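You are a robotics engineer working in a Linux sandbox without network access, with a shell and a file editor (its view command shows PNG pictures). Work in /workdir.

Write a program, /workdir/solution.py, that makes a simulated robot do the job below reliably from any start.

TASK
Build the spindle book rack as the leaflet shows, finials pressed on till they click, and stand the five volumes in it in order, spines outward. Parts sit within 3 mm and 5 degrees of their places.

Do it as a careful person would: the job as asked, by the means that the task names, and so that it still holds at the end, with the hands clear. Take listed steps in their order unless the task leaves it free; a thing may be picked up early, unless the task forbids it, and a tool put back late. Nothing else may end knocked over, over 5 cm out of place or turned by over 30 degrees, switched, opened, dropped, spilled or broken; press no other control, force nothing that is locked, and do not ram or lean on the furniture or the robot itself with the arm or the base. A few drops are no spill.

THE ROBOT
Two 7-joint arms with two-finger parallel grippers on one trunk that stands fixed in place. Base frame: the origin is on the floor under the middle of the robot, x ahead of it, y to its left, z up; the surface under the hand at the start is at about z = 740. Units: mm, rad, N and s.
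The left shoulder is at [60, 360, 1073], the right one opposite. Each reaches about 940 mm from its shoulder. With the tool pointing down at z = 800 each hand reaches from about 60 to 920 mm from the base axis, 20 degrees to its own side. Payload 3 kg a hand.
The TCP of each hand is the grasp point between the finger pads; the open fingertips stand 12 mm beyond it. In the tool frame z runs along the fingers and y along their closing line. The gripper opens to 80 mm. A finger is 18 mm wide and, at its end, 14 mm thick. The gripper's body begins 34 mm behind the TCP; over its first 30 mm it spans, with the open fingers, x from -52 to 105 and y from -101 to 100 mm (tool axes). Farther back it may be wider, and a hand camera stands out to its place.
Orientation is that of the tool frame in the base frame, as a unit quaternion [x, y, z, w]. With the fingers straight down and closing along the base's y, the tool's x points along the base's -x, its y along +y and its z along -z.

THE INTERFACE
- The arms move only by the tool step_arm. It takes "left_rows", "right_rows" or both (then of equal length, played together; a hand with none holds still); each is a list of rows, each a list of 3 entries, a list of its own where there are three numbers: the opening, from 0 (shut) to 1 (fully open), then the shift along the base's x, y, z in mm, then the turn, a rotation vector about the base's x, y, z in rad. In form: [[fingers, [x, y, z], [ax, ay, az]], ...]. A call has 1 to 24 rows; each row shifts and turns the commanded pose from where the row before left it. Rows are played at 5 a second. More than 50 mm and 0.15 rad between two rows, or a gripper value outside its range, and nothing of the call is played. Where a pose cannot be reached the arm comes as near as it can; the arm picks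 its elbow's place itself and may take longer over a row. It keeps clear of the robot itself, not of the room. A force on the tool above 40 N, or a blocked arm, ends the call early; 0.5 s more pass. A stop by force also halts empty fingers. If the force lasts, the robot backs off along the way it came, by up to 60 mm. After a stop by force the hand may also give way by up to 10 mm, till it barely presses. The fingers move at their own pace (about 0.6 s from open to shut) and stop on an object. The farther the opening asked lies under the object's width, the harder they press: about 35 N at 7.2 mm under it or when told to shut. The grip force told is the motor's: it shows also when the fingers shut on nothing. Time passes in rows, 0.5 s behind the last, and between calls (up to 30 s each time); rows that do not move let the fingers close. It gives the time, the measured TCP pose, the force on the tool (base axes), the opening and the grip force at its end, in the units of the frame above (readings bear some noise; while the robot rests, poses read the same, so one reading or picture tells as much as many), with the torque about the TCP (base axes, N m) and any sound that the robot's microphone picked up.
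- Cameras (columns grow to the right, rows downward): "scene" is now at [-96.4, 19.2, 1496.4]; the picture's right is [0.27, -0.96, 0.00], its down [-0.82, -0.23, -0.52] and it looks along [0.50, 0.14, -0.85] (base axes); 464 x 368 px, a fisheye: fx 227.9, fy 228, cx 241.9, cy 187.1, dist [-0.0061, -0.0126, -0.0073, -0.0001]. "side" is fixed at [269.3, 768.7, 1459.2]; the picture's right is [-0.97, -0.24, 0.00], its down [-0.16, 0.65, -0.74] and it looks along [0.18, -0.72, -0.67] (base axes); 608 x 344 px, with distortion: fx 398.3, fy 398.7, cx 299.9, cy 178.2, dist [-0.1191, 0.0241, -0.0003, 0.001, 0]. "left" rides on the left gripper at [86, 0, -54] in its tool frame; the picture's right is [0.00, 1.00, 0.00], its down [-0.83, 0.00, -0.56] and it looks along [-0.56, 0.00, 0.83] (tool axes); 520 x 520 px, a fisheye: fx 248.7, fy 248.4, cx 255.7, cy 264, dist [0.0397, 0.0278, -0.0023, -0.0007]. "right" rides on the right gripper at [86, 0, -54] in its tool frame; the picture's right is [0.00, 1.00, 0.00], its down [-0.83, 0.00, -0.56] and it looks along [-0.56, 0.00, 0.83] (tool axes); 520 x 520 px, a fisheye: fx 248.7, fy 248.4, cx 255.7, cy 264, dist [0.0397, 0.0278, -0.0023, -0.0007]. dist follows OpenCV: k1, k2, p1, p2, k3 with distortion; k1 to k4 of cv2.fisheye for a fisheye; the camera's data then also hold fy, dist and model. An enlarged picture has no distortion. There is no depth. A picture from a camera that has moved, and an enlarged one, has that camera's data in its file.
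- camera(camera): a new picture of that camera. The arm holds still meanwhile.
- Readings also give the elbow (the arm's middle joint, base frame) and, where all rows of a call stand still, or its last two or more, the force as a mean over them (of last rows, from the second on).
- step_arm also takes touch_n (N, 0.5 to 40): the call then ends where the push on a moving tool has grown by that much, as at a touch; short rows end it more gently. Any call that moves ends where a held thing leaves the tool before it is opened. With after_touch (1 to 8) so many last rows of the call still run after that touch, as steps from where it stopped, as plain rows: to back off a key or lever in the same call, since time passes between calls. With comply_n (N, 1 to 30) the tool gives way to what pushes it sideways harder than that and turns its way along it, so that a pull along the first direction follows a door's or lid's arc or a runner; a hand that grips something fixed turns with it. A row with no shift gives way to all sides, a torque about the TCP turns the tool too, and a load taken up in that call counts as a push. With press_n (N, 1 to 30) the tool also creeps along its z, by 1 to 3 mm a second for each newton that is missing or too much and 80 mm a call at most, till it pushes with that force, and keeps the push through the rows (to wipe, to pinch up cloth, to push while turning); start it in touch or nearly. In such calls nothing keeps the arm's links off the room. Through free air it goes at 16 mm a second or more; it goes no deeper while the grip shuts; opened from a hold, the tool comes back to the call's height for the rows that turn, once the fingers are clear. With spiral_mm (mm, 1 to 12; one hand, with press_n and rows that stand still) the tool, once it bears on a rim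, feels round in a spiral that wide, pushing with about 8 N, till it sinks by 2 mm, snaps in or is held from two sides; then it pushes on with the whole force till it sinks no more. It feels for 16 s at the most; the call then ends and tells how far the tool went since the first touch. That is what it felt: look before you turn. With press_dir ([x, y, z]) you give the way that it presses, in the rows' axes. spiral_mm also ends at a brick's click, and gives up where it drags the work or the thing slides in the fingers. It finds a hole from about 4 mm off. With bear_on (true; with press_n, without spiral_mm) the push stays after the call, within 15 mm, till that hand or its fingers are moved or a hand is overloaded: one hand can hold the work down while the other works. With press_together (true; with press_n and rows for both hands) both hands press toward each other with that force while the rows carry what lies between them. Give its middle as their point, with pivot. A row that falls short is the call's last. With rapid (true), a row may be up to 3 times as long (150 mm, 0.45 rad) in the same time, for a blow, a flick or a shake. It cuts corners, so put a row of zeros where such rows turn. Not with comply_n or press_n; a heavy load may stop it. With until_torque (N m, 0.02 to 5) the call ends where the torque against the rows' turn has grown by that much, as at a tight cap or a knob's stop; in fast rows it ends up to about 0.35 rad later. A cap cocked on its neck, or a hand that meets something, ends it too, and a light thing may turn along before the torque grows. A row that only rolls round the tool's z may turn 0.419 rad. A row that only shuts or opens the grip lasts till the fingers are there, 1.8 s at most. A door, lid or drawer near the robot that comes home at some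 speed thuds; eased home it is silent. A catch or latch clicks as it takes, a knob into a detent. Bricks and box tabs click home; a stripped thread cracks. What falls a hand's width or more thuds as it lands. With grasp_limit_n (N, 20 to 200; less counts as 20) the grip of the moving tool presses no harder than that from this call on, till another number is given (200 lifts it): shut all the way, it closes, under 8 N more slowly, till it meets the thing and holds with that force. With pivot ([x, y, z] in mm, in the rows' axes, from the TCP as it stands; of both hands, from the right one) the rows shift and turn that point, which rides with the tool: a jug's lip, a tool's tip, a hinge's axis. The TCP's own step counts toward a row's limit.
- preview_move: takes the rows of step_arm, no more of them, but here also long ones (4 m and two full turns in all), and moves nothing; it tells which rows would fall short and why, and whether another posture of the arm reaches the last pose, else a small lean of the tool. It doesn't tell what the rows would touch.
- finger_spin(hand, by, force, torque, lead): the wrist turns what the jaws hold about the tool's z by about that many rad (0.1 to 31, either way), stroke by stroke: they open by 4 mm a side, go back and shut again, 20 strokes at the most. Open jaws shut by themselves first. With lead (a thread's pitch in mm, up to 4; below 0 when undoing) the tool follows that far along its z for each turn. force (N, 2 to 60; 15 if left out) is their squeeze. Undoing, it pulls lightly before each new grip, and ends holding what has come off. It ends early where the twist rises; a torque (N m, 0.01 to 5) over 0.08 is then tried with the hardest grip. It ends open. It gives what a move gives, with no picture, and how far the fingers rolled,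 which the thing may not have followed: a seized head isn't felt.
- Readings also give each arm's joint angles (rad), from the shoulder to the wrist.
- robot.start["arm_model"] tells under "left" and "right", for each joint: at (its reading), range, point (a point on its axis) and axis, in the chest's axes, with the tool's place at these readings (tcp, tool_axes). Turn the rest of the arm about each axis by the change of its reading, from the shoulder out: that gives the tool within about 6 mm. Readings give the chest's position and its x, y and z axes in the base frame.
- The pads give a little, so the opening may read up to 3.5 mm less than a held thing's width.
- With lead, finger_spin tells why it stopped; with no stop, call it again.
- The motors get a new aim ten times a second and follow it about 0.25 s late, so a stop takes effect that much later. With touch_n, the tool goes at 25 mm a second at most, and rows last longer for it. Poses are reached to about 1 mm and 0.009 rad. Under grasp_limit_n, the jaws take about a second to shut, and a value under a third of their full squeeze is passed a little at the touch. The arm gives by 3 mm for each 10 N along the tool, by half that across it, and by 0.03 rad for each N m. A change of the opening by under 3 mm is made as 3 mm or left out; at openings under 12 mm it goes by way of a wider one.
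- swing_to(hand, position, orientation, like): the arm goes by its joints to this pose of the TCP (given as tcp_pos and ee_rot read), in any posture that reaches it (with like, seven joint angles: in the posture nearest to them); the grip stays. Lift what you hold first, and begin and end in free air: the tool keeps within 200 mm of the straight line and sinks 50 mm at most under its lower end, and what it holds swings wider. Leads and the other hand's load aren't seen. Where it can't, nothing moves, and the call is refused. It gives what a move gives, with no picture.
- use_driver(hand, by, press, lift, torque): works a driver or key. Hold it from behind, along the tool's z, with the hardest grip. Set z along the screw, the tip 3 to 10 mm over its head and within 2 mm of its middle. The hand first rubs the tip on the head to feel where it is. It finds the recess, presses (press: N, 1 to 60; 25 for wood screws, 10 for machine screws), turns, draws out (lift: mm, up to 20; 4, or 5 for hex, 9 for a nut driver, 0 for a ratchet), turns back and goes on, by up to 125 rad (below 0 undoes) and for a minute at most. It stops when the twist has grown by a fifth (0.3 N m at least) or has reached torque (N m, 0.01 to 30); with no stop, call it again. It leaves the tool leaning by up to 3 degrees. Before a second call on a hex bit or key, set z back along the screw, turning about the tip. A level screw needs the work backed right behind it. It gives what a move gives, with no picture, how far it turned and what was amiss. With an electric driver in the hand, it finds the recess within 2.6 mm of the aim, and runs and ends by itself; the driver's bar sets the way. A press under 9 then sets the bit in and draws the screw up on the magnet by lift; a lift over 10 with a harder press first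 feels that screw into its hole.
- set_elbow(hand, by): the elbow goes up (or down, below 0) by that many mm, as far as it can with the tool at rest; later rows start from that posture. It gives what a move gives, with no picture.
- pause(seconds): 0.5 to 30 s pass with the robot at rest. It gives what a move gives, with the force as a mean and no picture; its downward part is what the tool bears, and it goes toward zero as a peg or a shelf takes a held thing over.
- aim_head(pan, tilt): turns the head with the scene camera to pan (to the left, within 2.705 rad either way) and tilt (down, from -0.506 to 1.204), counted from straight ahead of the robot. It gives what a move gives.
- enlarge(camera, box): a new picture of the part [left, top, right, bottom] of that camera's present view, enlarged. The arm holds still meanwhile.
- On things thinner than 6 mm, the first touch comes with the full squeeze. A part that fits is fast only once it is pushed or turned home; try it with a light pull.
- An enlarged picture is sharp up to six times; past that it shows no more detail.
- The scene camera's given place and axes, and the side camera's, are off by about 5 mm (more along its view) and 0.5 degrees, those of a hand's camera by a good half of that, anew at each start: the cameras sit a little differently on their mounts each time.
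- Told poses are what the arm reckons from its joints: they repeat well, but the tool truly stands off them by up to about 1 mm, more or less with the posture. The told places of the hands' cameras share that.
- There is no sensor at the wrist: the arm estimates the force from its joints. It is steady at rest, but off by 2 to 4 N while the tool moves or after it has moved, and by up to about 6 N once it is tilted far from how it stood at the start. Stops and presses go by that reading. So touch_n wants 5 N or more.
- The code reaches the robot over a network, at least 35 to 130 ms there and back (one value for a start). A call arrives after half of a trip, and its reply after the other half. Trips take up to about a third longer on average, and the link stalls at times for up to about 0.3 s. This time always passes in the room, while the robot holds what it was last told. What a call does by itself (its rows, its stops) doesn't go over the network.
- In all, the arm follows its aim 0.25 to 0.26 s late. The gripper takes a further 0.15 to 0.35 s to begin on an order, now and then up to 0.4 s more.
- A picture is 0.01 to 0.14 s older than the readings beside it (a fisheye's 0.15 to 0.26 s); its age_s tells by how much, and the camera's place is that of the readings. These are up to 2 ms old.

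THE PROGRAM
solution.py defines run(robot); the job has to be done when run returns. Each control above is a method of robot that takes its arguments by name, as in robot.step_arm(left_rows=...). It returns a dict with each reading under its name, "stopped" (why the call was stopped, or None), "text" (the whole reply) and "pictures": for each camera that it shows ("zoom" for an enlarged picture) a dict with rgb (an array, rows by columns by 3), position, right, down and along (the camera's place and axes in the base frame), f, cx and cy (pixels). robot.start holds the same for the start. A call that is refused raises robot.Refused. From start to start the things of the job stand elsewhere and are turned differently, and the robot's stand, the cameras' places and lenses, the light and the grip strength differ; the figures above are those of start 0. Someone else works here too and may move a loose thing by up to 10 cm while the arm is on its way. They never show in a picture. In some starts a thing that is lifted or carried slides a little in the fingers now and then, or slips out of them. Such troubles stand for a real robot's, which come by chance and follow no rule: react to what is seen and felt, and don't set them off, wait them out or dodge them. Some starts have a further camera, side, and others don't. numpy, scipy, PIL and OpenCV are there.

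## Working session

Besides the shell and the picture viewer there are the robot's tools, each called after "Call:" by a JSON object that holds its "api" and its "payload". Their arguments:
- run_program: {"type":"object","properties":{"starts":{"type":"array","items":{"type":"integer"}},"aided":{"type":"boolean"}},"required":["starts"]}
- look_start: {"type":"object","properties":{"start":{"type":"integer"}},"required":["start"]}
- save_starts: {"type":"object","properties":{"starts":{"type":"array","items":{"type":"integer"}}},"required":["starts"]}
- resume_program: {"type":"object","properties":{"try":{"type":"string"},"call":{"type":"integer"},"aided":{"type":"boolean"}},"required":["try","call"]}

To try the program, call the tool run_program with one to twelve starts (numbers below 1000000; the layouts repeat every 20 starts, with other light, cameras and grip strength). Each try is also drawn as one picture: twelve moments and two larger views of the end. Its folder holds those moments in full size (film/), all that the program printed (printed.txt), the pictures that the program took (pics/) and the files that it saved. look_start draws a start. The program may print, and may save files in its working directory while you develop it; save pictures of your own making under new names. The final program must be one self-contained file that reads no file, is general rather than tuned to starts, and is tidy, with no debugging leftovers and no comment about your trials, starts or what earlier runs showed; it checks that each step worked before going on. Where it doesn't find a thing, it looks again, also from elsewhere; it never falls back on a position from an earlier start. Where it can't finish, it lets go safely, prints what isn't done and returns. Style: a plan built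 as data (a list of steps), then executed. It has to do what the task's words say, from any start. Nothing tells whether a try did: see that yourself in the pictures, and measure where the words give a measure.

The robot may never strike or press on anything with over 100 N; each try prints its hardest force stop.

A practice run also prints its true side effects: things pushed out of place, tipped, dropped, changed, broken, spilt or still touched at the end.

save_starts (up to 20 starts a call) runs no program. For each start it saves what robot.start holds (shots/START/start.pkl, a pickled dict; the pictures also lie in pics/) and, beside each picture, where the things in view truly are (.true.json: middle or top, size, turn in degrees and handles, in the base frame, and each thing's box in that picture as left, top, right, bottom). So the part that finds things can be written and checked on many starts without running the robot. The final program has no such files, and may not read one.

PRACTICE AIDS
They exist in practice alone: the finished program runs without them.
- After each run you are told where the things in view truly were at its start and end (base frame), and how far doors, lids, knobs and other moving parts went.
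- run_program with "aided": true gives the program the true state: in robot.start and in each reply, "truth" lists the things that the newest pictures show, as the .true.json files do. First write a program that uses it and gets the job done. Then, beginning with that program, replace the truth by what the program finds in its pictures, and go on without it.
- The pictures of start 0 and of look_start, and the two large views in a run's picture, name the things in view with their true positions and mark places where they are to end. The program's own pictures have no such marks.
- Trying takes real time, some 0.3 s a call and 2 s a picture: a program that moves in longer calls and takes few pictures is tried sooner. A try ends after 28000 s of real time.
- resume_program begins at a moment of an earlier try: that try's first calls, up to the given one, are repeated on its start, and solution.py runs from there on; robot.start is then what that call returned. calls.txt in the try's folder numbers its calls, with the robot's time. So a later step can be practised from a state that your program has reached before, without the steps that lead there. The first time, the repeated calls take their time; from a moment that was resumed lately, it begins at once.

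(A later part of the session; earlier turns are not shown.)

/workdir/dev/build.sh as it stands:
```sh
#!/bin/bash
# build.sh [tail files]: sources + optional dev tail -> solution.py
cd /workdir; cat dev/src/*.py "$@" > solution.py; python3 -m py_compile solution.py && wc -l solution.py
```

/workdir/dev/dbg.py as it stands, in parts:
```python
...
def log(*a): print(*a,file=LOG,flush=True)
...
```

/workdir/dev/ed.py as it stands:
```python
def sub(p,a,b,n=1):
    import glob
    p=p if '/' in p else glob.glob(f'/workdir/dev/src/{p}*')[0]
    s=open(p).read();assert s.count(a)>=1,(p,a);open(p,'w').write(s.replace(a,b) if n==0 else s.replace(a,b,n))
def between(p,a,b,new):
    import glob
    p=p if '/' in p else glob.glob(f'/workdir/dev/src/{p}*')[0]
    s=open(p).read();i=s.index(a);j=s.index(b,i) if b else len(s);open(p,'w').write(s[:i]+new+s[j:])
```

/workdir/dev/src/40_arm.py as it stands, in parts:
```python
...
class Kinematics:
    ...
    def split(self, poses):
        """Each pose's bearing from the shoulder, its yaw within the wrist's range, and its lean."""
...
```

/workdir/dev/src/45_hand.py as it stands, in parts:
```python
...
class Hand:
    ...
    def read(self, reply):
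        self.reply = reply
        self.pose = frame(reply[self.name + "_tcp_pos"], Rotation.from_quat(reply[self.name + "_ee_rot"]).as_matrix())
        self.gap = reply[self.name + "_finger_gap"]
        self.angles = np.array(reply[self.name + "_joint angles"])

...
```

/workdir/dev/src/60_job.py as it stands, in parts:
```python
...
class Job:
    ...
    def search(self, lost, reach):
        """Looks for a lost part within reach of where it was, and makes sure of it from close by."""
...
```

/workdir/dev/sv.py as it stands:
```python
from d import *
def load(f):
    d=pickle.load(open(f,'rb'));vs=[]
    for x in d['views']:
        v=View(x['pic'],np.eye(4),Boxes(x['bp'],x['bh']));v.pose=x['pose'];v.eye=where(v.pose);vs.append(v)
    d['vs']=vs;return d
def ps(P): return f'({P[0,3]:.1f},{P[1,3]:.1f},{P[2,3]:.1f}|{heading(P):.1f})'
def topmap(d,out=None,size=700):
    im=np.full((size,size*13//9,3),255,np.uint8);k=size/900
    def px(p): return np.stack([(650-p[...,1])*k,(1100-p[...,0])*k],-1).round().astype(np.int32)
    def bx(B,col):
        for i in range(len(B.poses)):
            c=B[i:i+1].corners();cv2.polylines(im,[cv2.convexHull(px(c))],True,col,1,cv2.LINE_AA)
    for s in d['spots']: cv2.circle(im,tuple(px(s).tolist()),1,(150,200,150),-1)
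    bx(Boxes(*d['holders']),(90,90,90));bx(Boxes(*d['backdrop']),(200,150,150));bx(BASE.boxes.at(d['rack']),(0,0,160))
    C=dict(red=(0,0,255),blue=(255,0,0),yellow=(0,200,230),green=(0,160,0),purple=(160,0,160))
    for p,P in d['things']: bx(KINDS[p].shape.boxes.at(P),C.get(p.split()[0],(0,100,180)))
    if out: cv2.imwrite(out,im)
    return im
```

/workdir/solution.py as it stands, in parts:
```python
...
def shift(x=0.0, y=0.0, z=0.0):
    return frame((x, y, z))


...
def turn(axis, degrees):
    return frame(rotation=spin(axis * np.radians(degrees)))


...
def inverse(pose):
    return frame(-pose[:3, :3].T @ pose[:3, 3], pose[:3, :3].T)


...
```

```bash
cd /workdir && sed -n '540,562p' runs/078_start404/log.txt | cut -c1-210; echo; grep -n "CAL" runs/078_start406/log.txt | cut -c1-200; echo; grep -n -B7 -A1 "UNREACHED" runs/078_start403/log.txt | cut -c1-330 | head -40
```

```text
#956 install front right finial
 #956 detour finial(268.7,-129.0,748.1|18.9) front right finial
  -> (Way[left c1.9 [288.0, -122.0, 753.0] yaw-161 lean[-0.0, -1.0] rel0.0],Way[left c1.6 [345.0, -13.0, 754.0] yaw30 lean[0.0, -0.0] rel0.0])  
 #956 relocate finial(268.7,-129.0,748.1|18.9) Way[left c1.9 [288.0, -122.0, 753.0] yaw-161 lean[-0.0, -1.0] rel0.0] Way[left c1.6 [345.0, -13.0, 754.0] yaw30 lean[0.0, -0.0] rel0.0]
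  #956 grasp finial(268.7,-129.0,748.1|18.9) Way[left c1.9 [288.0, -122.0, 753.0] yaw-161 lean[-0.0, -1.0] rel0.0]
   #961 lift_elbow right (159.9,-719.9,1019.9|105.1) q [-0.4, -0.7, -0.8] -> [-0.9, -0.5, -0.4] plan [-1.3, -0.5, 0.0] 0.8
   resting @967 s0.69 d[-0.0, 0.2, -0.8] r[-0.3, 0.0, 0.0]
   resting @967 s0.68 d[0.0, 0.2, 0.0] r[-1.0, -0.0, 0.1]
   resting @967 s0.36 d[1.5, -0.3, 28.7] r[-150.7, -0.0, 7.9]
   _finial @967 s0.69 d[-0.0, 0.2, -0.8] r[-0.3, 0.0, 0.0]
   -> None gap17.6 
  #971 set_down Way[left c1.6 [345.0, -13.0, 754.0] yaw30 lean[0.0, -0.0] rel0.0]
   load @979 s0.59 d[0.0, 0.0, 0.0] r[-0.0, 0.0, -0.0]
   #981 step_arm {} STOP stopped in row 1 (left hand): the force on the tool passed its limit at 40 N (the readings are from after the stop); the commanded pose is now the measured one SOUND None 
   resting @984 s0.65 d[0.1, -0.9, 2.0] r[-0.6, 0.0, 0.0]
   resting @984 s0.65 d[-0.0, 0.7, -0.4] r[-0.1, 0.0, 0.0]
   resting @984 s0.42 d[0.2, 0.7, 3.1] r[3.8, -0.0, -0.2]
   _finial @984 s0.65 d[0.1, -0.9, 2.0] r[-0.6, 0.0, 0.0]
 #984 grasp finial(360.5,-2.9,749.0|-149.4) Way[left c5.4 [343.0, -13.0, 756.0] yaw-149 lean[-0.0, 54.0] rel0.0]
  resting @991 s0.76 d[-0.1, 0.5, -1.6] r[-0.1, 0.0, 0.0]
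  resting @991 s0.76 d[-0.0, -0.3, -0.1] r[-0.2, 0.0, 0.0]
  resting @991 s0.31 d[-0.1, 2.8, -1.6] r[26.7, 0.0, -1.4]
  _finial @991 s0.76 d[-0.0, -0.3, -0.1] r[-0.2, 0.0, 0.0]

6:CAL right s0.89 d[-0.9, 0.0, -1.9] r[-0.1, -0.0, 0.1] [0.0, -0.0, 0.0]s0.89 [-0.1, -0.0, -0.3]s0.94 [0.1, 0.1, -0.1]s0.87 T[-0.1, -0.0, 0.8] y-0 t0
11:CAL left s0.47 d[-3.1, -0.9, 5.0] r[0.3, -0.3, 0.1] [0.0, 0.0, 0.2]s0.89 [-5.7, 6.4, 0.3]s0.88 [0.0, -0.0, 0.3]s0.41 T[0.7, 6.7, 0.8] y-0 t0
19:CAL right s0.89 d[0.1, -0.0, -0.1] r[-0.0, -0.1, -0.0] [-0.1, -0.0, 0.1]s0.89 [0.0, 0.0, -0.2]s0.94 [0.0, 0.0, -0.1]s0.87 T[-0.3, -0.2, 0.8] y-0 t0
24:CAL left s0.89 d[-0.3, 5.2, 0.2] r[-0.3, -0.2, -0.2] [0.0, -0.1, 0.1]s0.90 [0.1, 0.1, 0.5]s0.89 [-0.1, 0.1, 0.1]s0.87 T[-0.3, 0.0, 0.8] y-0 t0

451-  #730 grasp finial(734.6,-308.2,749.0|-28.0) Way[right c7.4 [754.0, -318.0, 756.0] yaw-13 lean[0.0, -35.0] rel0.0]
452-   resting @736 s0.69 d[-0.0, -0.4, -0.2] r[0.3, 0.0, -0.0]
453-   resting @736 s0.41 d[-0.2, 12.0, -3.5] r[36.0, 0.0, -1.9]
454-   resting @736 s0.44 d[1.2, -7.5, 22.5] r[-154.1, -0.0, 8.1]
455-   _finial @736 s0.69 d[-0.0, -0.4, -0.2] r[0.3, 0.0, -0.0]
456-   -> None gap17.8 
457-  #740 set_down Way[right c6.5 [346.0, 86.0, 756.0] yaw135 lean[-0.0, -35.0] rel0.0]
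458:   #745 UNREACHED right (560.1,-158.9,912.1|-153.1) -> (413.0,85.9,912.2|-45.0) q0 [0.42, 0.86, -0.41, 1.93, -0.31, -0.17, 0.78] q [-0.28, 0.29, 0.47, 2.27, -2.05, -0.07, 1.73] plan [0.25, 0.21, 0.03, 2.59, -0.38, -0.28, 0.21] , 1.0, 0.0], [0.0, 0.0, 1.0]] head pan, tilt: [-0.066, 0.942]
459-   !! the right arm does not reach that far
--
485-   #771 swing_back right (481.0,73.5,1019.6|-179.8) q [0.2, 0.3, 0.7] -> [0.8, 0.2, 0.0] plan [0.8, 0.2, 0.0] 0.5
486-   resting @776 s0.66 d[-0.0, -0.1, -0.9] r[0.0, 0.0, -0.0]
487-   resting @776 s0.68 d[1.4, 2.2, 27.3] r[172.5, -0.0, -9.0]
488-   resting @776 s0.45 d[1.3, -1.7, 24.1] r[-173.2, -0.0, 9.1]
489-   _finial @776 s0.68 d[1.4, 2.2, 27.3] r[172.5, -0.0, -9.0]
490-   -> None gap17.8 
491-  #780 set_down Way[right c6.5 [346.0, 86.0, 756.0] yaw135 lean[-0.0, -35.0] rel0.0]
492:   #785 UNREACHED right (558.9,-176.4,912.9|-156.6) -> (413.0,85.9,912.5|-45.0) q0 [0.39, 0.86, -0.38, 1.94, -0.24, -0.2, 0.67] q [-0.4, 0.28, 0.56, 2.3, -2.06, -0.04, 1.77] plan [0.26, 0.19, 0.02, 2.62, -0.27, -0.29, 0.15] 001], [0.0001, -0.0001, 1.0]] head pan, tilt: [-0.066, 0.942]
493-   !! the right arm does not reach that far
```

```bash
cd /workdir && sed -n '/held thing left.*/,$p' runs/072_start387/log.txt | grep -n "volume" | grep -v "inspect" | cut -c1-190 | head -40; dev/py dev/r.py 072_start387 858 862 866 870
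```

```text
482:#831 install volume 1
483: #831 grasp red volume(548.8,393.4,746.0|-91.4) Way[left c2.6 [549.0, 393.0, 882.0] yaw-1 lean[0.0, 0.0] rel0.0]
486: #843 bring left volume 1
489:  !! the red volume slipped out of the jaws
490: !! the red volume slipped out of the jaws
497: #855 search red volume(549.6,393.8,870.5|-91.0) 110
507:#934 install volume 1
508: !! no red volume is to be seen
515: #943 search red volume(549.6,393.8,870.5|-91.0) 150
525:#1022 install volume 1
526: !! no red volume is to be seen
533: #1031 search red volume(549.6,393.8,870.5|-91.0) 190
547:#1148 install volume 1
548: !! no red volume is to be seen
556: #1158 search red volume(549.6,393.8,870.5|-91.0) 110
569:#1258 install volume 1
570: !! no red volume is to be seen
578: #1268 search red volume(549.6,393.8,870.5|-91.0) 150
591:#1368 install volume 1
592: !! no red volume is to be seen
600: #1378 search red volume(549.6,393.8,870.5|-91.0) 190
616:#1497 install volume 1
617: !! no red volume is to be seen
625: #1507 search red volume(549.6,393.8,870.5|-91.0) 110
641:#1628 install volume 1
642: !! no red volume is to be seen
650: #1638 search red volume(549.6,393.8,870.5|-91.0) 150
663:#1738 install volume 1
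664: !! no red volume is to be seen
672: #1748 search red volume(549.6,393.8,870.5|-91.0) 190
689:#1884 install volume 1
690: !! no red volume is to be seen
698: #1894 search red volume(549.6,393.8,870.5|-91.0) 110
711:#1994 install volume 1
712: !! no red volume is to be seen
720: #2004 search red volume(549.6,393.8,870.5|-91.0) 150
733:#2104 install volume 1
734: !! no red volume is to be seen
742: #2114 search red volume(549.6,393.8,870.5|-91.0) 190
756:#2245 install volume 1
```

View /workdir/tmp/o.png

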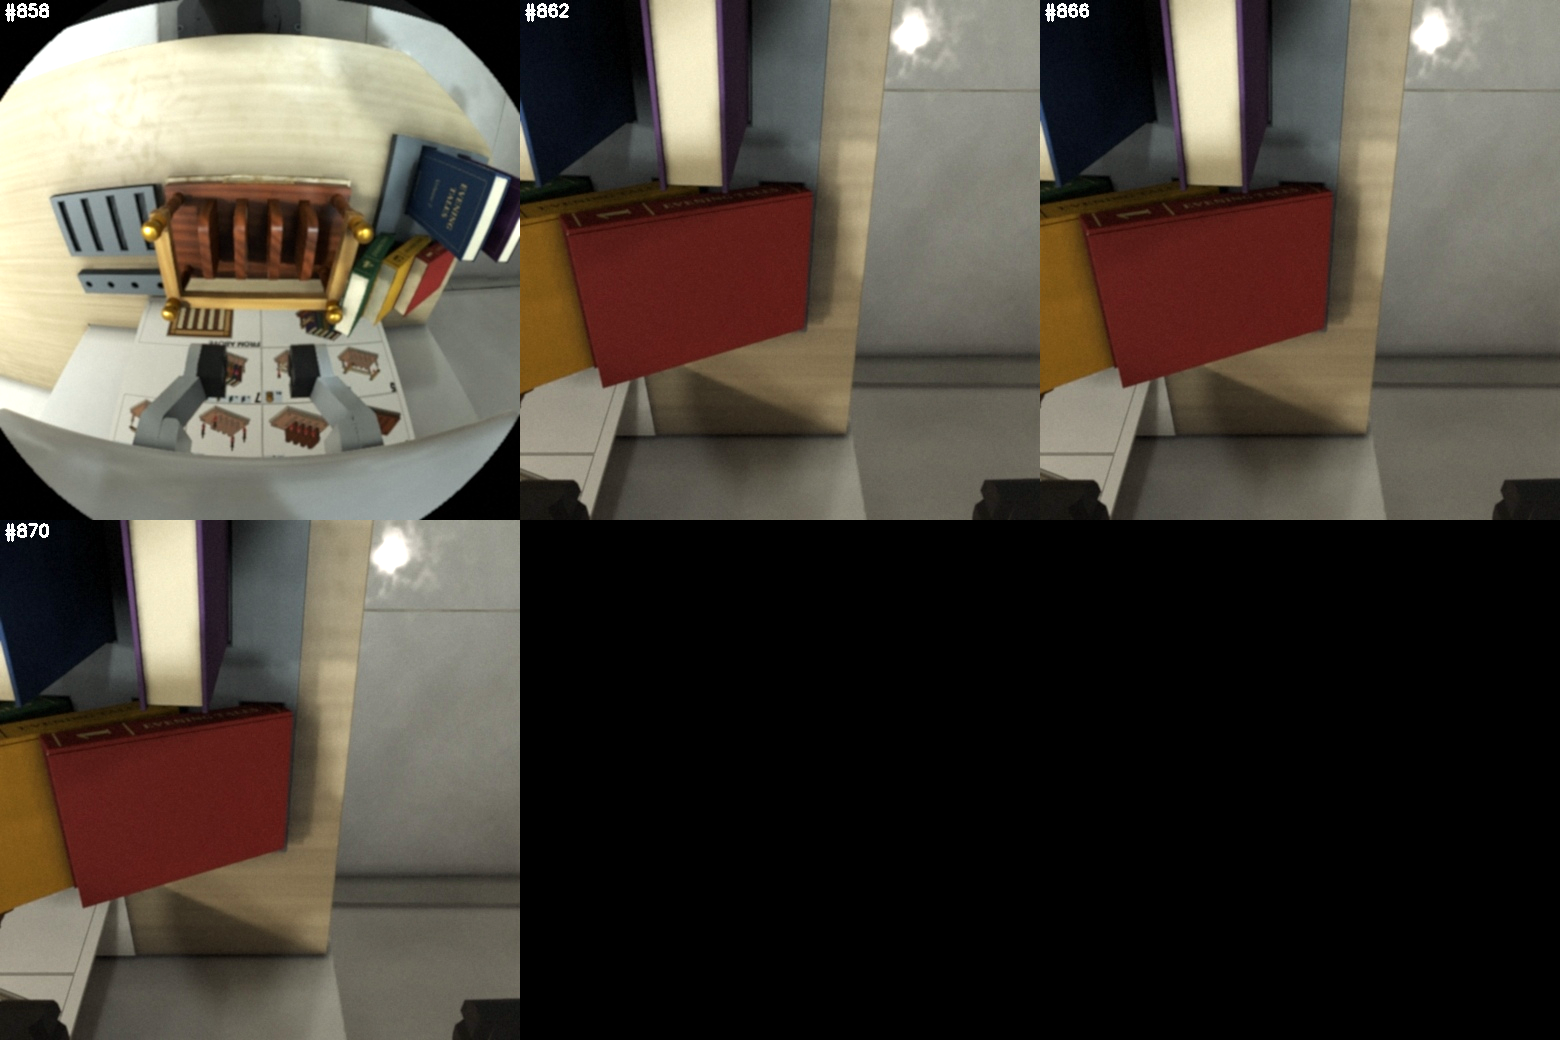

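```bash
cd /workdir && cat > tmp/drops.py <<'EOF'
import glob,re,sys,collections
S=collections.defaultdict(list)
for f in sorted(glob.glob('/workdir/runs/0[4-9]*/log.txt')):
    t=open(f).read()
    if not t.startswith('#0 survey') or 'FORCED' in t or 'ERR (' in t: continue
    pr=open(f.replace('log.txt','printed.txt')).read()
    ok=re.search(r'off: 0 clicks 4',pr) is not None
    L=t.split('\n');ev=[]
    for i,l in enumerate(L):
        m=re.match(r' !! the ([a-z ]+) slipped',l)
        if m:
            k=next((x for x in L[i::-1] if 'held thing left' in x or re.search('#\d+ (grasp)',x)),'');r=re.search(r'row (\d+)',k)
            p=next((x for x in L[i:] if ' search ' in x and '#' in x),'');z=re.search(r',([\d.]+)\|',p)
            ev.append((m[1].split()[-1],r and r[1],z and round(float(z[1])-740)))
    fail=None if ok else pr.split('\n')[0][:50]
    for j,e in enumerate(ev):S[e[0]].append((f[14:26],e[1],e[2],fail if j==len(ev)-1 else None))
for k,v in S.items():print(k,len(v),'last-before-fail',sum(x[3] is not None for x in v))
for x in S['volume']:print(x)
EOF
dev/py tmp/drops.py 2>&1 | cut -c1-120
```

```text
/workdir/tmp/drops.py:12: SyntaxWarning: invalid escape sequence '\d'
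  k=next((x for x in L[i::-1] if 'held thing left' in x or re.search('#\d+ (grasp)',x)),'');r=re.search(r'row (\d+)',k)
divider 56 last-before-fail 15
finial 34 last-before-fail 4
rail 24 last-before-fail 6
volume 21 last-before-fail 6
spindle 10 last-before-fail 1
('050_start264', '5', 31, None)
('050_start272', '4', 106, None)
('056_start308', None, 200, 'volume 1 <run_path>.Trouble: no red volume is to b')
('056_start313', None, 200, 'volume 2 <run_path>.Trouble: no blue volume is to ')
('056_start317', None, 151, None)
('056_start317', None, 201, 'off: volume 2:[-0.9, 2.7, 0.0]t0 1 clicks 4 325 MB')
('061_start339', '3', 88, None)
('062_start345', '5', 135, None)
('062_start347', '5', 31, None)
('062_start351', '4', 124, 'volume 1 <run_path>.Trouble: no red volume is to b')
('067_start369', '15', 161, None)
('067_start369', '6', 154, None)
('067_start369', '5', 31, None)
('070_start378', '5', 32, None)
('072_start386', '5', 149, None)
('072_start387', '5', 130, 'volume 1 <run_path>.Trouble: no red volume is to b')
('078_start400', '3', 101, None)
('078_start400', '14', 200, None)
('078_start400', '5', 31, 'off: divider 1:[-0.2, 3.0, 8.0]t11 divider 4:[0.2,')
('078_start403', '5', 31, None)
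('078_start403', '5', 30, None)
```

```bash
cd /workdir && grep "FINAL volume" runs/062_start351/log.txt runs/072_start387/log.txt; sed -n 497,506p runs/072_start387/log.txt | cut -c1-200; grep -n "slipped" runs/062_start351/log.txt | head -3; sed -n '/red volume slipped/,$p' runs/062_start351/log.txt | head -20 | cut -c1-200; dev/py dev/r.py 062_start351 818 826 830 834 838
```

```text
runs/062_start351/log.txt:FINAL volume 1 [-189.6, 64.9, -46.0] 60
runs/062_start351/log.txt:FINAL volume 2 [-171.2, -65.6, -28.0] 0
runs/062_start351/log.txt:FINAL volume 3 [-209.3, 71.0, -43.0] 49
runs/062_start351/log.txt:FINAL volume 4 [-192.7, 75.9, -34.0] 35
runs/072_start387/log.txt:FINAL volume 1 [-203.5, 56.1, -53.0] 60
runs/072_start387/log.txt:FINAL volume 2 [-193.3, -81.1, -28.0] 0
runs/072_start387/log.txt:FINAL volume 3 [-216.9, 55.2, -46.0] 52
runs/072_start387/log.txt:FINAL volume 4 [-197.0, 54.3, -37.0] 39
  load @824 s0.75 d[-0.0, -0.0, 0.1] r[-0.0, 0.1, -0.0]
  ure_pin @824 s0.71 d[-0.1, -0.1, -0.1] r[0.0, 0.0, 0.0]
 #824 push_on right Way[right c4.6 [440.0, -42.0, 866.0] yaw104 lean[-0.0, -39.0] rel0]
   #827 step_arm {'touch_n': 28} STOP None SOUND snap heard: snap
  -> True F[-1.2, -0.5, 25.7] gap17.5 
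   #829 OFF right d[6.4, 2.2, 8.6] r[-0.3, 0.6, 0.2] q [0.79, 0.15, -0.21, 2.45, 1.22, 0.72, -2.26] plan [0.56, 0.12, 0.01, 2.45, 1.19, 0.7, -2.24] time_s: 1301.7 left_tcp_pos: [160.5, 719.0, 1019.6] 
 #829 inspect right front right finial
  re_rack @831 s0.61 d[0.1, 0.6, 0.2] r[0.0, 0.0, 0.1] T[-0.8, 0.6, 0.5] y-0 t0
  inspect @831 s0.79 d[-1.4, -0.4, -1.1] r[-0.0, -0.1, 0.0]
  -> (-1.4,-0.4,-1.1|0.0)  
486:  !! the red volume slipped out of the jaws
487: !! the red volume slipped out of the jaws
  !! the red volume slipped out of the jaws
 !! the red volume slipped out of the jaws
#806 recover 0
 #809 search red volume(813.7,329.6,864.0|-90.2) 110
  #825 find_fallen (.,.)
   -> M(751.7,299.3,818.3|175.5) s0.29t15 M(748.9,311.0,824.5|-1.9) s0.26t10 M(793.6,334.9,762.9|87.7) s0.24t16  (4s)
 #825 look_round
   #856 lift_elbow right (492.3,-135.0,999.8|180.0) q [-0.0, -0.1, 0.5] -> [-0.0, -0.1, 0.5] plan [0.5, -0.1, 0.0] 0.0
   #859 swing_back right (492.3,-135.0,999.9|180.0) q [-0.0, -0.1, 0.5] -> [0.5, -0.1, 0.0] plan [0.5, -0.1, 0.0] 0.6
   #863 lift_elbow right (159.0,-719.8,1019.4|105.0) q [-0.6, -0.6, -0.7] -> [-1.1, -0.5, -0.2] plan [-1.3, -0.5, 0.0] 0.5
#880 install volume 1
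 !! no red volume is to be seen
#880 recover 1
 #882 search red volume(813.7,329.6,864.0|-90.2) 150
  #899 find_fallen (.,.)
   -> M(740.2,210.3,745.1|-2.5) s0.36t3 M(715.8,172.3,807.7|-93.4) s0.30t25 M(800.1,242.0,841.6|-87.3) s0.30t15  (5s)
  search @916 s0.22 d[0.5, 2.4, 1.8] r[3.5, -0.8, 1.0]
  search @933 s0.20 d[9.5, -2.3, -1.6] r[-2.9, -1.0, -4.4]
 #933 look_round
   #943 lift_elbow right (712.4,-5.1,1000.0|179.9) q [0.1, 0.8, 0.6] -> [0.4, 0.7, 0.2] plan [0.5, 0.7, -0.0] 0.5
```

View /workdir/tmp/o.png

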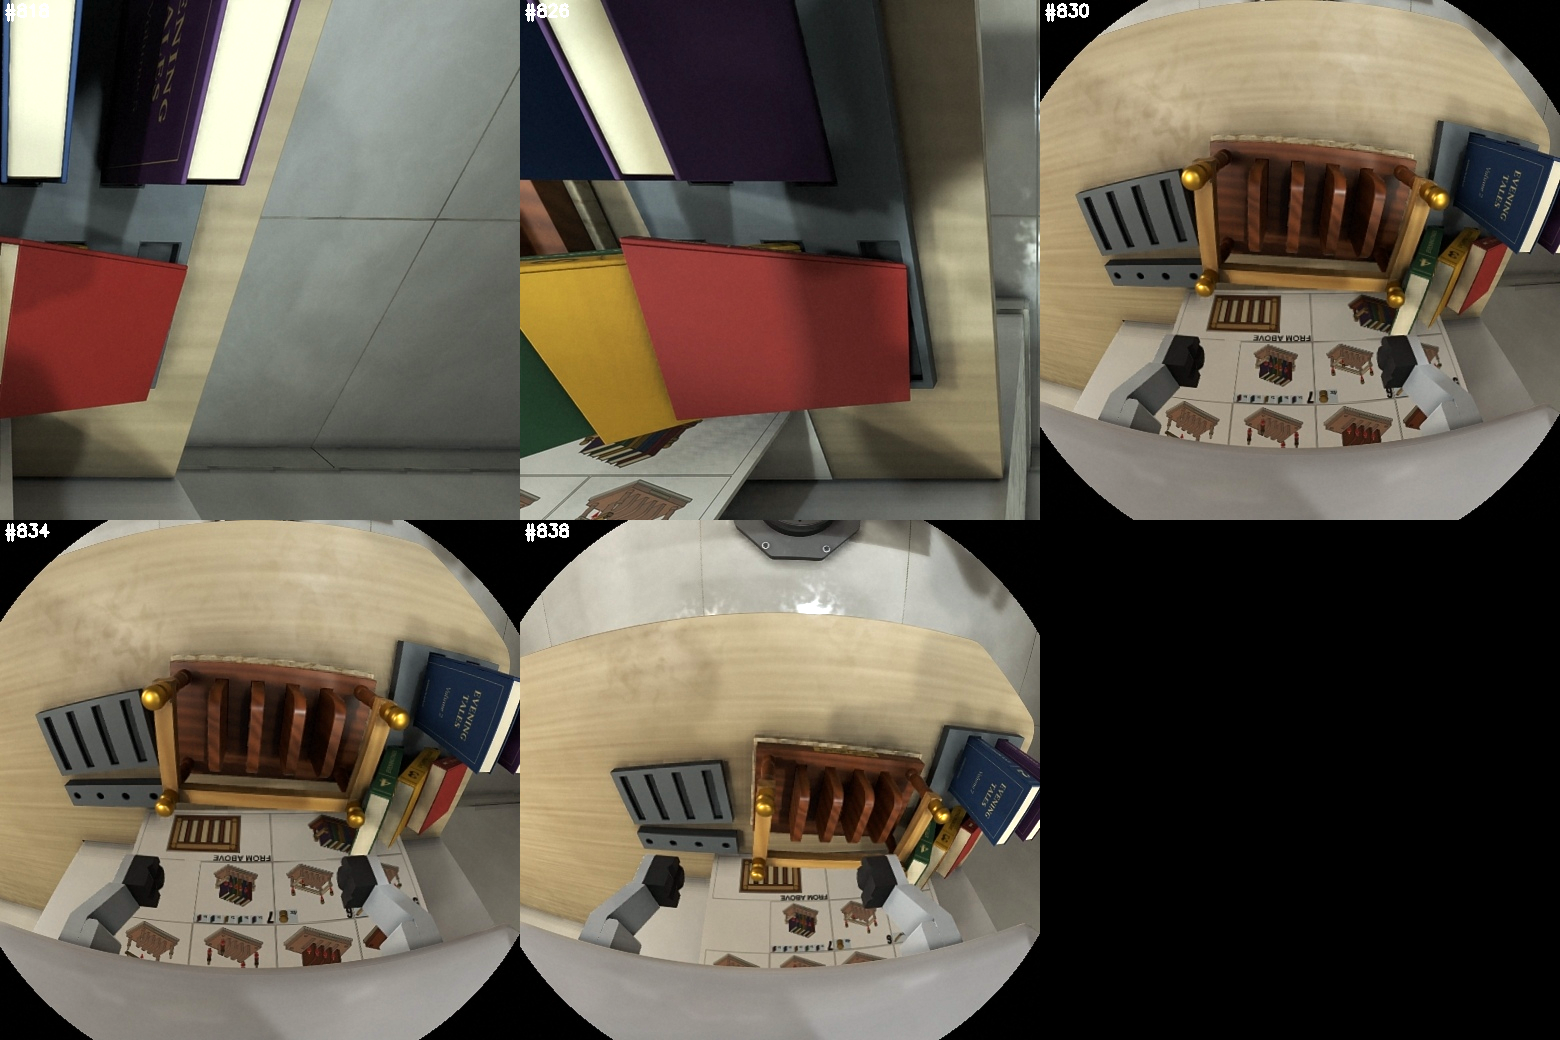

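```bash
cd /workdir && awk 'length>120{print FILENAME":"FNR}' dev/src/*.py; python3 tmp/names.py | head; grep -n "def slot" -A20 dev/src/60_job.py | awk '{print length": "$0}' | sed -n 6,12p
```

```text
dev/src/60_job.py:514
unused local before prism
unused local after prism
unused local radii lathed
unused local middle guises
unused local line edge_steps
unused local along edge_steps
unused local k gather
unused local k genexpr
unused local change staging
unused local elbow link_gaps
115: 511-        stages = [(41.5, 18, 4), (41.5, 12, 4), (47.5, 12, 4), (47, 11, 0), (45.3, 8, 0), (45, way.release, 0)]
124: 512-        path = [step for a, b in zip(stages, stages[1:]) for step in np.linspace(a, b, 4, endpoint=False)] + stages[-1:]
51: 513-        for aside in (0, 1.3, -1.3, 2.6, -2.6):
125: 514-            tools = [place @ shift(aside, near * y, z) @ turn(X, -near * tilt) @ shift(y=-near * 45) @ inverse(hand.held)
48: 515-                     for y, z, tilt in path]
35: 516-            hand.line(tools[0])
48: 517-            hand.play(tools[1:], touch_n=10)
```

```bash
cd /workdir; ls dev/src; wc -l dev/src/*; sed -n 490,545p dev/src/60_job.py
```

```text
10_geometry.py
20_shapes.py
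25_parts.py
30_view.py
32_fit.py
34_scan.py
40_arm.py
45_hand.py
50_world.py
52_survey.py
55_plan.py
60_job.py
70_run.py
   163 dev/src/10_geometry.py
   139 dev/src/20_shapes.py
   240 dev/src/25_parts.py
    56 dev/src/30_view.py
   122 dev/src/32_fit.py
    57 dev/src/34_scan.py
   111 dev/src/40_arm.py
   179 dev/src/45_hand.py
   145 dev/src/50_world.py
   214 dev/src/52_survey.py
   391 dev/src/55_plan.py
   680 dev/src/60_job.py
    23 dev/src/70_run.py
  2520 total
        if seat in RAIL_SEATS + FINIAL_SEATS:
            for aside in (-25, 25):
                pose = self.over(hand, way, mouth + 16) @ shift(y=aside)
                if hand.body().gaps(pose, world.obstacles(hand.load))[0] > 6:
                    hand.line(pose)
                    sides.append(self.look_at_mouth(hand, way))
            hand.line(self.over(hand, way, mouth + 16))
        for height in (8, 5, 5):
            views = sides + [self.look_at_mouth(hand, way)]
            if not (self.measure_pin(views, seat) if seat in FINIAL_SEATS else self.measure_rack(views, seat.pose)):
                raise Trouble("the rack is not where it was")
            error = self.misplacement(hand, way)
            if height == 5 and length(error[:2, 3]) < 0.8 and angle(error, np.eye(4)) < 1.2:
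                break
            hand.line(self.over(hand, way, mouth + height))

    def slot(self, hand, way):
        """Feels a divider into its slot, and gives whether it went in. It is tipped for the near corner of its foot to
        enter first, and that is drawn to the slot's end before the far corner follows."""
        place = self.world.rack @ way.target
        near = -np.sign(place[0, 1])
        stages = [(41.5, 18, 4), (41.5, 12, 4), (47.5, 12, 4), (47, 11, 0), (45.3, 8, 0), (45, way.release, 0)]
        path = [step for a, b in zip(stages, stages[1:]) for step in np.linspace(a, b, 4, endpoint=False)] + stages[-1:]
        for aside in (0, 1.3, -1.3, 2.6, -2.6):
            tools = [place @ shift(aside, near * y, z) @ turn(X, -near * tilt) @ shift(y=-near * 45) @ inverse(hand.held)
                     for y, z, tilt in path]
            hand.line(tools[0])
            hand.play(tools[1:], touch_n=10)
            if hand.pose[2, 3] - tools[-1][2, 3] < 3.5:
                hand.knocked |= hand.pose[2, 3] - tools[-1][2, 3] > 1.5
                return True
        return False

    def insert(self, hand, way):
        """Feels the load into its seat, and gives whether it went in. A rail may tip in the jaws instead. Once a short
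        one is on both pins it is drawn outward and to the front, for the lap joint's shoulders to pass each other."""
        kind, outward = hand.load.kind, np.sign(way.target[0, 3])
        drawn = self.world.rack[:2, :2] @ (2 * outward, -2.3) * (kind.shape is SHORT_RAIL)
        for aside in [(0, 0)] + [far * side[:2] for far in (1.5, 3) for side in (X, -X, Y, -Y)]:
            target = shift(*aside) @ self.over(hand, way, 0)
            hand.line(shift(z=kind.mouth + 2) @ target)
            heights = np.linspace(kind.mouth, way.release, 7)
            hand.play([shift(*drawn * (z < 11.5), z) @ target for z in heights], touch_n=14)
            if kind.shape in (LONG_RAIL, SHORT_RAIL):
                hand.knocked = True
                self.look_at_mouth(hand, way)
            error = self.misplacement(hand, way)
            highest = apply(error, [-56 * X, 56 * X])[:, 2].max()
            if highest < max(0.6 * kind.mouth, way.release + 3.5) and angle(error, np.eye(4)) < 3.5:
                return True
        return False

    def shelve(self, hand, way):
        """Feels a volume into its bay and lets it down, leaning it for the finger to get past the one to its left."""
        mouth = hand.load.kind.mouth
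        for aside in (0, 2, -2, 4, -4):
```

```bash
cd /workdir; dev/py - <<'EOF'
from ed import *
sub('60', '''        for aside in (0, 1.3, -1.3, 2.6, -2.6):
            tools = [place @ shift(aside, near * y, z) @ turn(X, -near * tilt) @ shift(y=-near * 45) @ inverse(hand.held)
                     for y, z, tilt in path]
''', '''        from_corner = shift(y=-near * 45) @ inverse(hand.held)
        for aside in (0, 1.3, -1.3, 2.6, -2.6):
            tools = [place @ shift(aside, near * y, z) @ turn(X, -near * tilt) @ from_corner for y, z, tilt in path]
''')
EOF
dev/build.sh; awk 'length>120{print FILENAME":"FNR}' dev/src/*.py; python3 -c "import ast;ast.parse(open('solution.py').read())"; wc solution.py; grep -n "UNTIL\|inject\|truth" solution.py; tail -30 solution.py
```

```text
2520 solution.py
  2520  15574 126311 solution.py
        with contextlib.suppress(Trouble, self.robot.Refused):
            self.attempt(Job.withdraw)
        for hand in self.hands:
            with contextlib.suppress(Trouble, self.robot.Refused):
                if hand.load:
                    hand.line(shift(z=TABLE - hand.body().lowest(hand.pose)) @ hand.pose, 5, touch_n=6)
                    self.let_go(hand)


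# ---------------------------------------------------------------- the plan

PLAN = [
    ("find the parts", Job.survey),
    ("make room for the hands", Job.make_room),
    *[(f"fit {seat.name}", Job.build_up_to, seat) for seat in SEATS],
    ("take the hands away", Job.withdraw),
]


def run(robot):
    job = Job(robot)
    for done, (name, *step) in enumerate(PLAN):
        try:
            job.attempt(*step)
        except Exception as trouble:  # whatever it was, the hands let go safely
            job.abandon()
            print(f"Could not {name}: {trouble}.")
            print("Not done:", ", ".join(name for name, *_ in PLAN[done:]))
            return
    print("The rack is built and the five volumes stand in it.")
```

Call:
{"api": "run_program", "payload": {"starts": [408,409]}}

```text
start 408: the program ran to its end; ended at 1521 s after 1015 calls; force stops 0; side effects: none; picture: runs/080_start408/film.png
truly, at the start (base frame, mm): rack base middle [720.0, 34.0, 757.0], turned -93.0 degrees; spindle middle [777.0, -172.0, 796.0], turned 0.0 degrees; spindle middle [777.0, -222.0, 796.0], turned 0.0 degrees; spindle middle [777.0, -272.0, 796.0], turned 0.0 degrees; spindle middle [777.0, -322.0, 796.0], turned 0.0 degrees; long rail middle [590.0, 50.0, 747.0], turned -84.0 degrees; short rail middle [522.0, 94.0, 747.0], turned 12.0 degrees; short rail middle [510.0, -310.0, 747.0], turned -8.0 degrees; divider middle [654.0, -151.0, 784.0], turned -87.0 degrees; divider middle [656.0, -199.0, 784.0], turned -87.0 degrees; divider middle [658.0, -247.0, 784.0], turned -87.0 degrees; divider middle [661.0, -295.0, 784.0], turned -87.0 degrees; red volume middle [750.0, 340.0, 817.0], turned -92.0 degrees; blue volume middle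 [611.0, 244.0, 817.0], turned -92.0 degrees; yellow volume middle [748.0, 274.0, 817.0], turned -92.0 degrees; green volume middle [747.0, 208.0, 817.0], turned -92.0 degrees
truly, at the end (base frame, mm): rack base middle [692.0, 36.0, 757.0], turned -93.0 degrees; spindle middle [754.0, 135.0, 808.0], turned 57.0 degrees; spindle middle [742.0, -68.0, 808.0], turned 11.0 degrees; spindle middle [642.0, 141.0, 808.0], turned 56.0 degrees; spindle middle [631.0, -62.0, 808.0], turned 27.0 degrees; long rail middle [748.0, 34.0, 839.0], turned -93.0 degrees; short rail middle [698.0, 138.0, 839.0], turned -93.0 degrees; short rail middle [687.0, -66.0, 839.0], turned -93.0 degrees; divider middle [688.0, 96.0, 796.0], turned -93.0 degrees; divider middle [685.0, 57.0, 796.0], turned -93.0 degrees; divider middle [684.0, 17.0, 796.0], turned -93.0 degrees; divider middle [681.0, -22.0, 796.0], turned -93.0 degrees; red volume middle [689.0, 116.0, 845.0], turned -93.0 degrees; blue volume middle [687.0, 76.0, 845.0], turned -93.0 degrees; yellow volume middle [686.0, 37.0, 845.0], turned -93.0 degrees; green volume middle [683.0, -1.0, 845.0], turned -93.0 degrees
The rack is built and the five volumes stand in it.

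start 409: the program ran to its end; ended at 1684 s after 1085 calls; force stops 0; side effects: none; picture: runs/080_start409/film.png
truly, at the start (base frame, mm): rack base middle [543.0, 124.0, 757.0], turned 91.0 degrees; spindle middle [640.0, -100.0, 796.0], turned 1.0 degrees; spindle middle [641.0, -150.0, 796.0], turned 1.0 degrees; spindle middle [642.0, -200.0, 796.0], turned 1.0 degrees; spindle middle [643.0, -250.0, 796.0], turned 1.0 degrees; long rail middle [315.0, 135.0, 747.0], turned -87.0 degrees; short rail middle [409.0, 182.0, 747.0], turned 21.0 degrees; short rail middle [355.0, -95.0, 747.0], turned 94.0 degrees; divider middle [519.0, -58.0, 784.0], turned -88.0 degrees; divider middle [521.0, -106.0, 784.0], turned -88.0 degrees; divider middle [523.0, -154.0, 784.0], turned -88.0 degrees; divider middle [524.0, -202.0, 784.0], turned -88.0 degrees; red volume middle [613.0, 431.0, 817.0], turned -90.0 degrees; blue volume middle [477.0, 332.0, 817.0], turned -90.0 degrees; yellow volume middle [613.0, 365.0, 817.0], turned -90.0 degrees; green volume middle [613.0, 299.0, 817.0], turned -90.0 degrees
truly, at the end (base frame, mm): rack base middle [543.0, 124.0, 757.0], turned 91.0 degrees; spindle middle [490.0, 20.0, 808.0], turned 16.0 degrees; spindle middle [486.0, 224.0, 808.0], turned 46.0 degrees; spindle middle [602.0, 23.0, 808.0], turned 15.0 degrees; spindle middle [598.0, 226.0, 808.0], turned 46.0 degrees; long rail middle [488.0, 122.0, 839.0], turned -89.0 degrees; short rail middle [542.0, 225.0, 839.0], turned 91.0 degrees; short rail middle [546.0, 22.0, 839.0], turned 91.0 degrees; divider middle [553.0, 65.0, 796.0], turned -89.0 degrees; divider middle [552.0, 104.0, 796.0], turned -89.0 degrees; divider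 middle [551.0, 143.0, 796.0], turned -89.0 degrees; divider middle [551.0, 183.0, 796.0], turned -89.0 degrees; red volume middle [553.0, 45.0, 845.0], turned 91.0 degrees; blue volume middle [554.0, 84.0, 845.0], turned 91.0 degrees; yellow volume middle [552.0, 123.0, 845.0], turned 91.0 degrees; green volume middle [550.0, 161.0, 845.0], turned 91.0 degrees
The rack is built and the five volumes stand in it.
```

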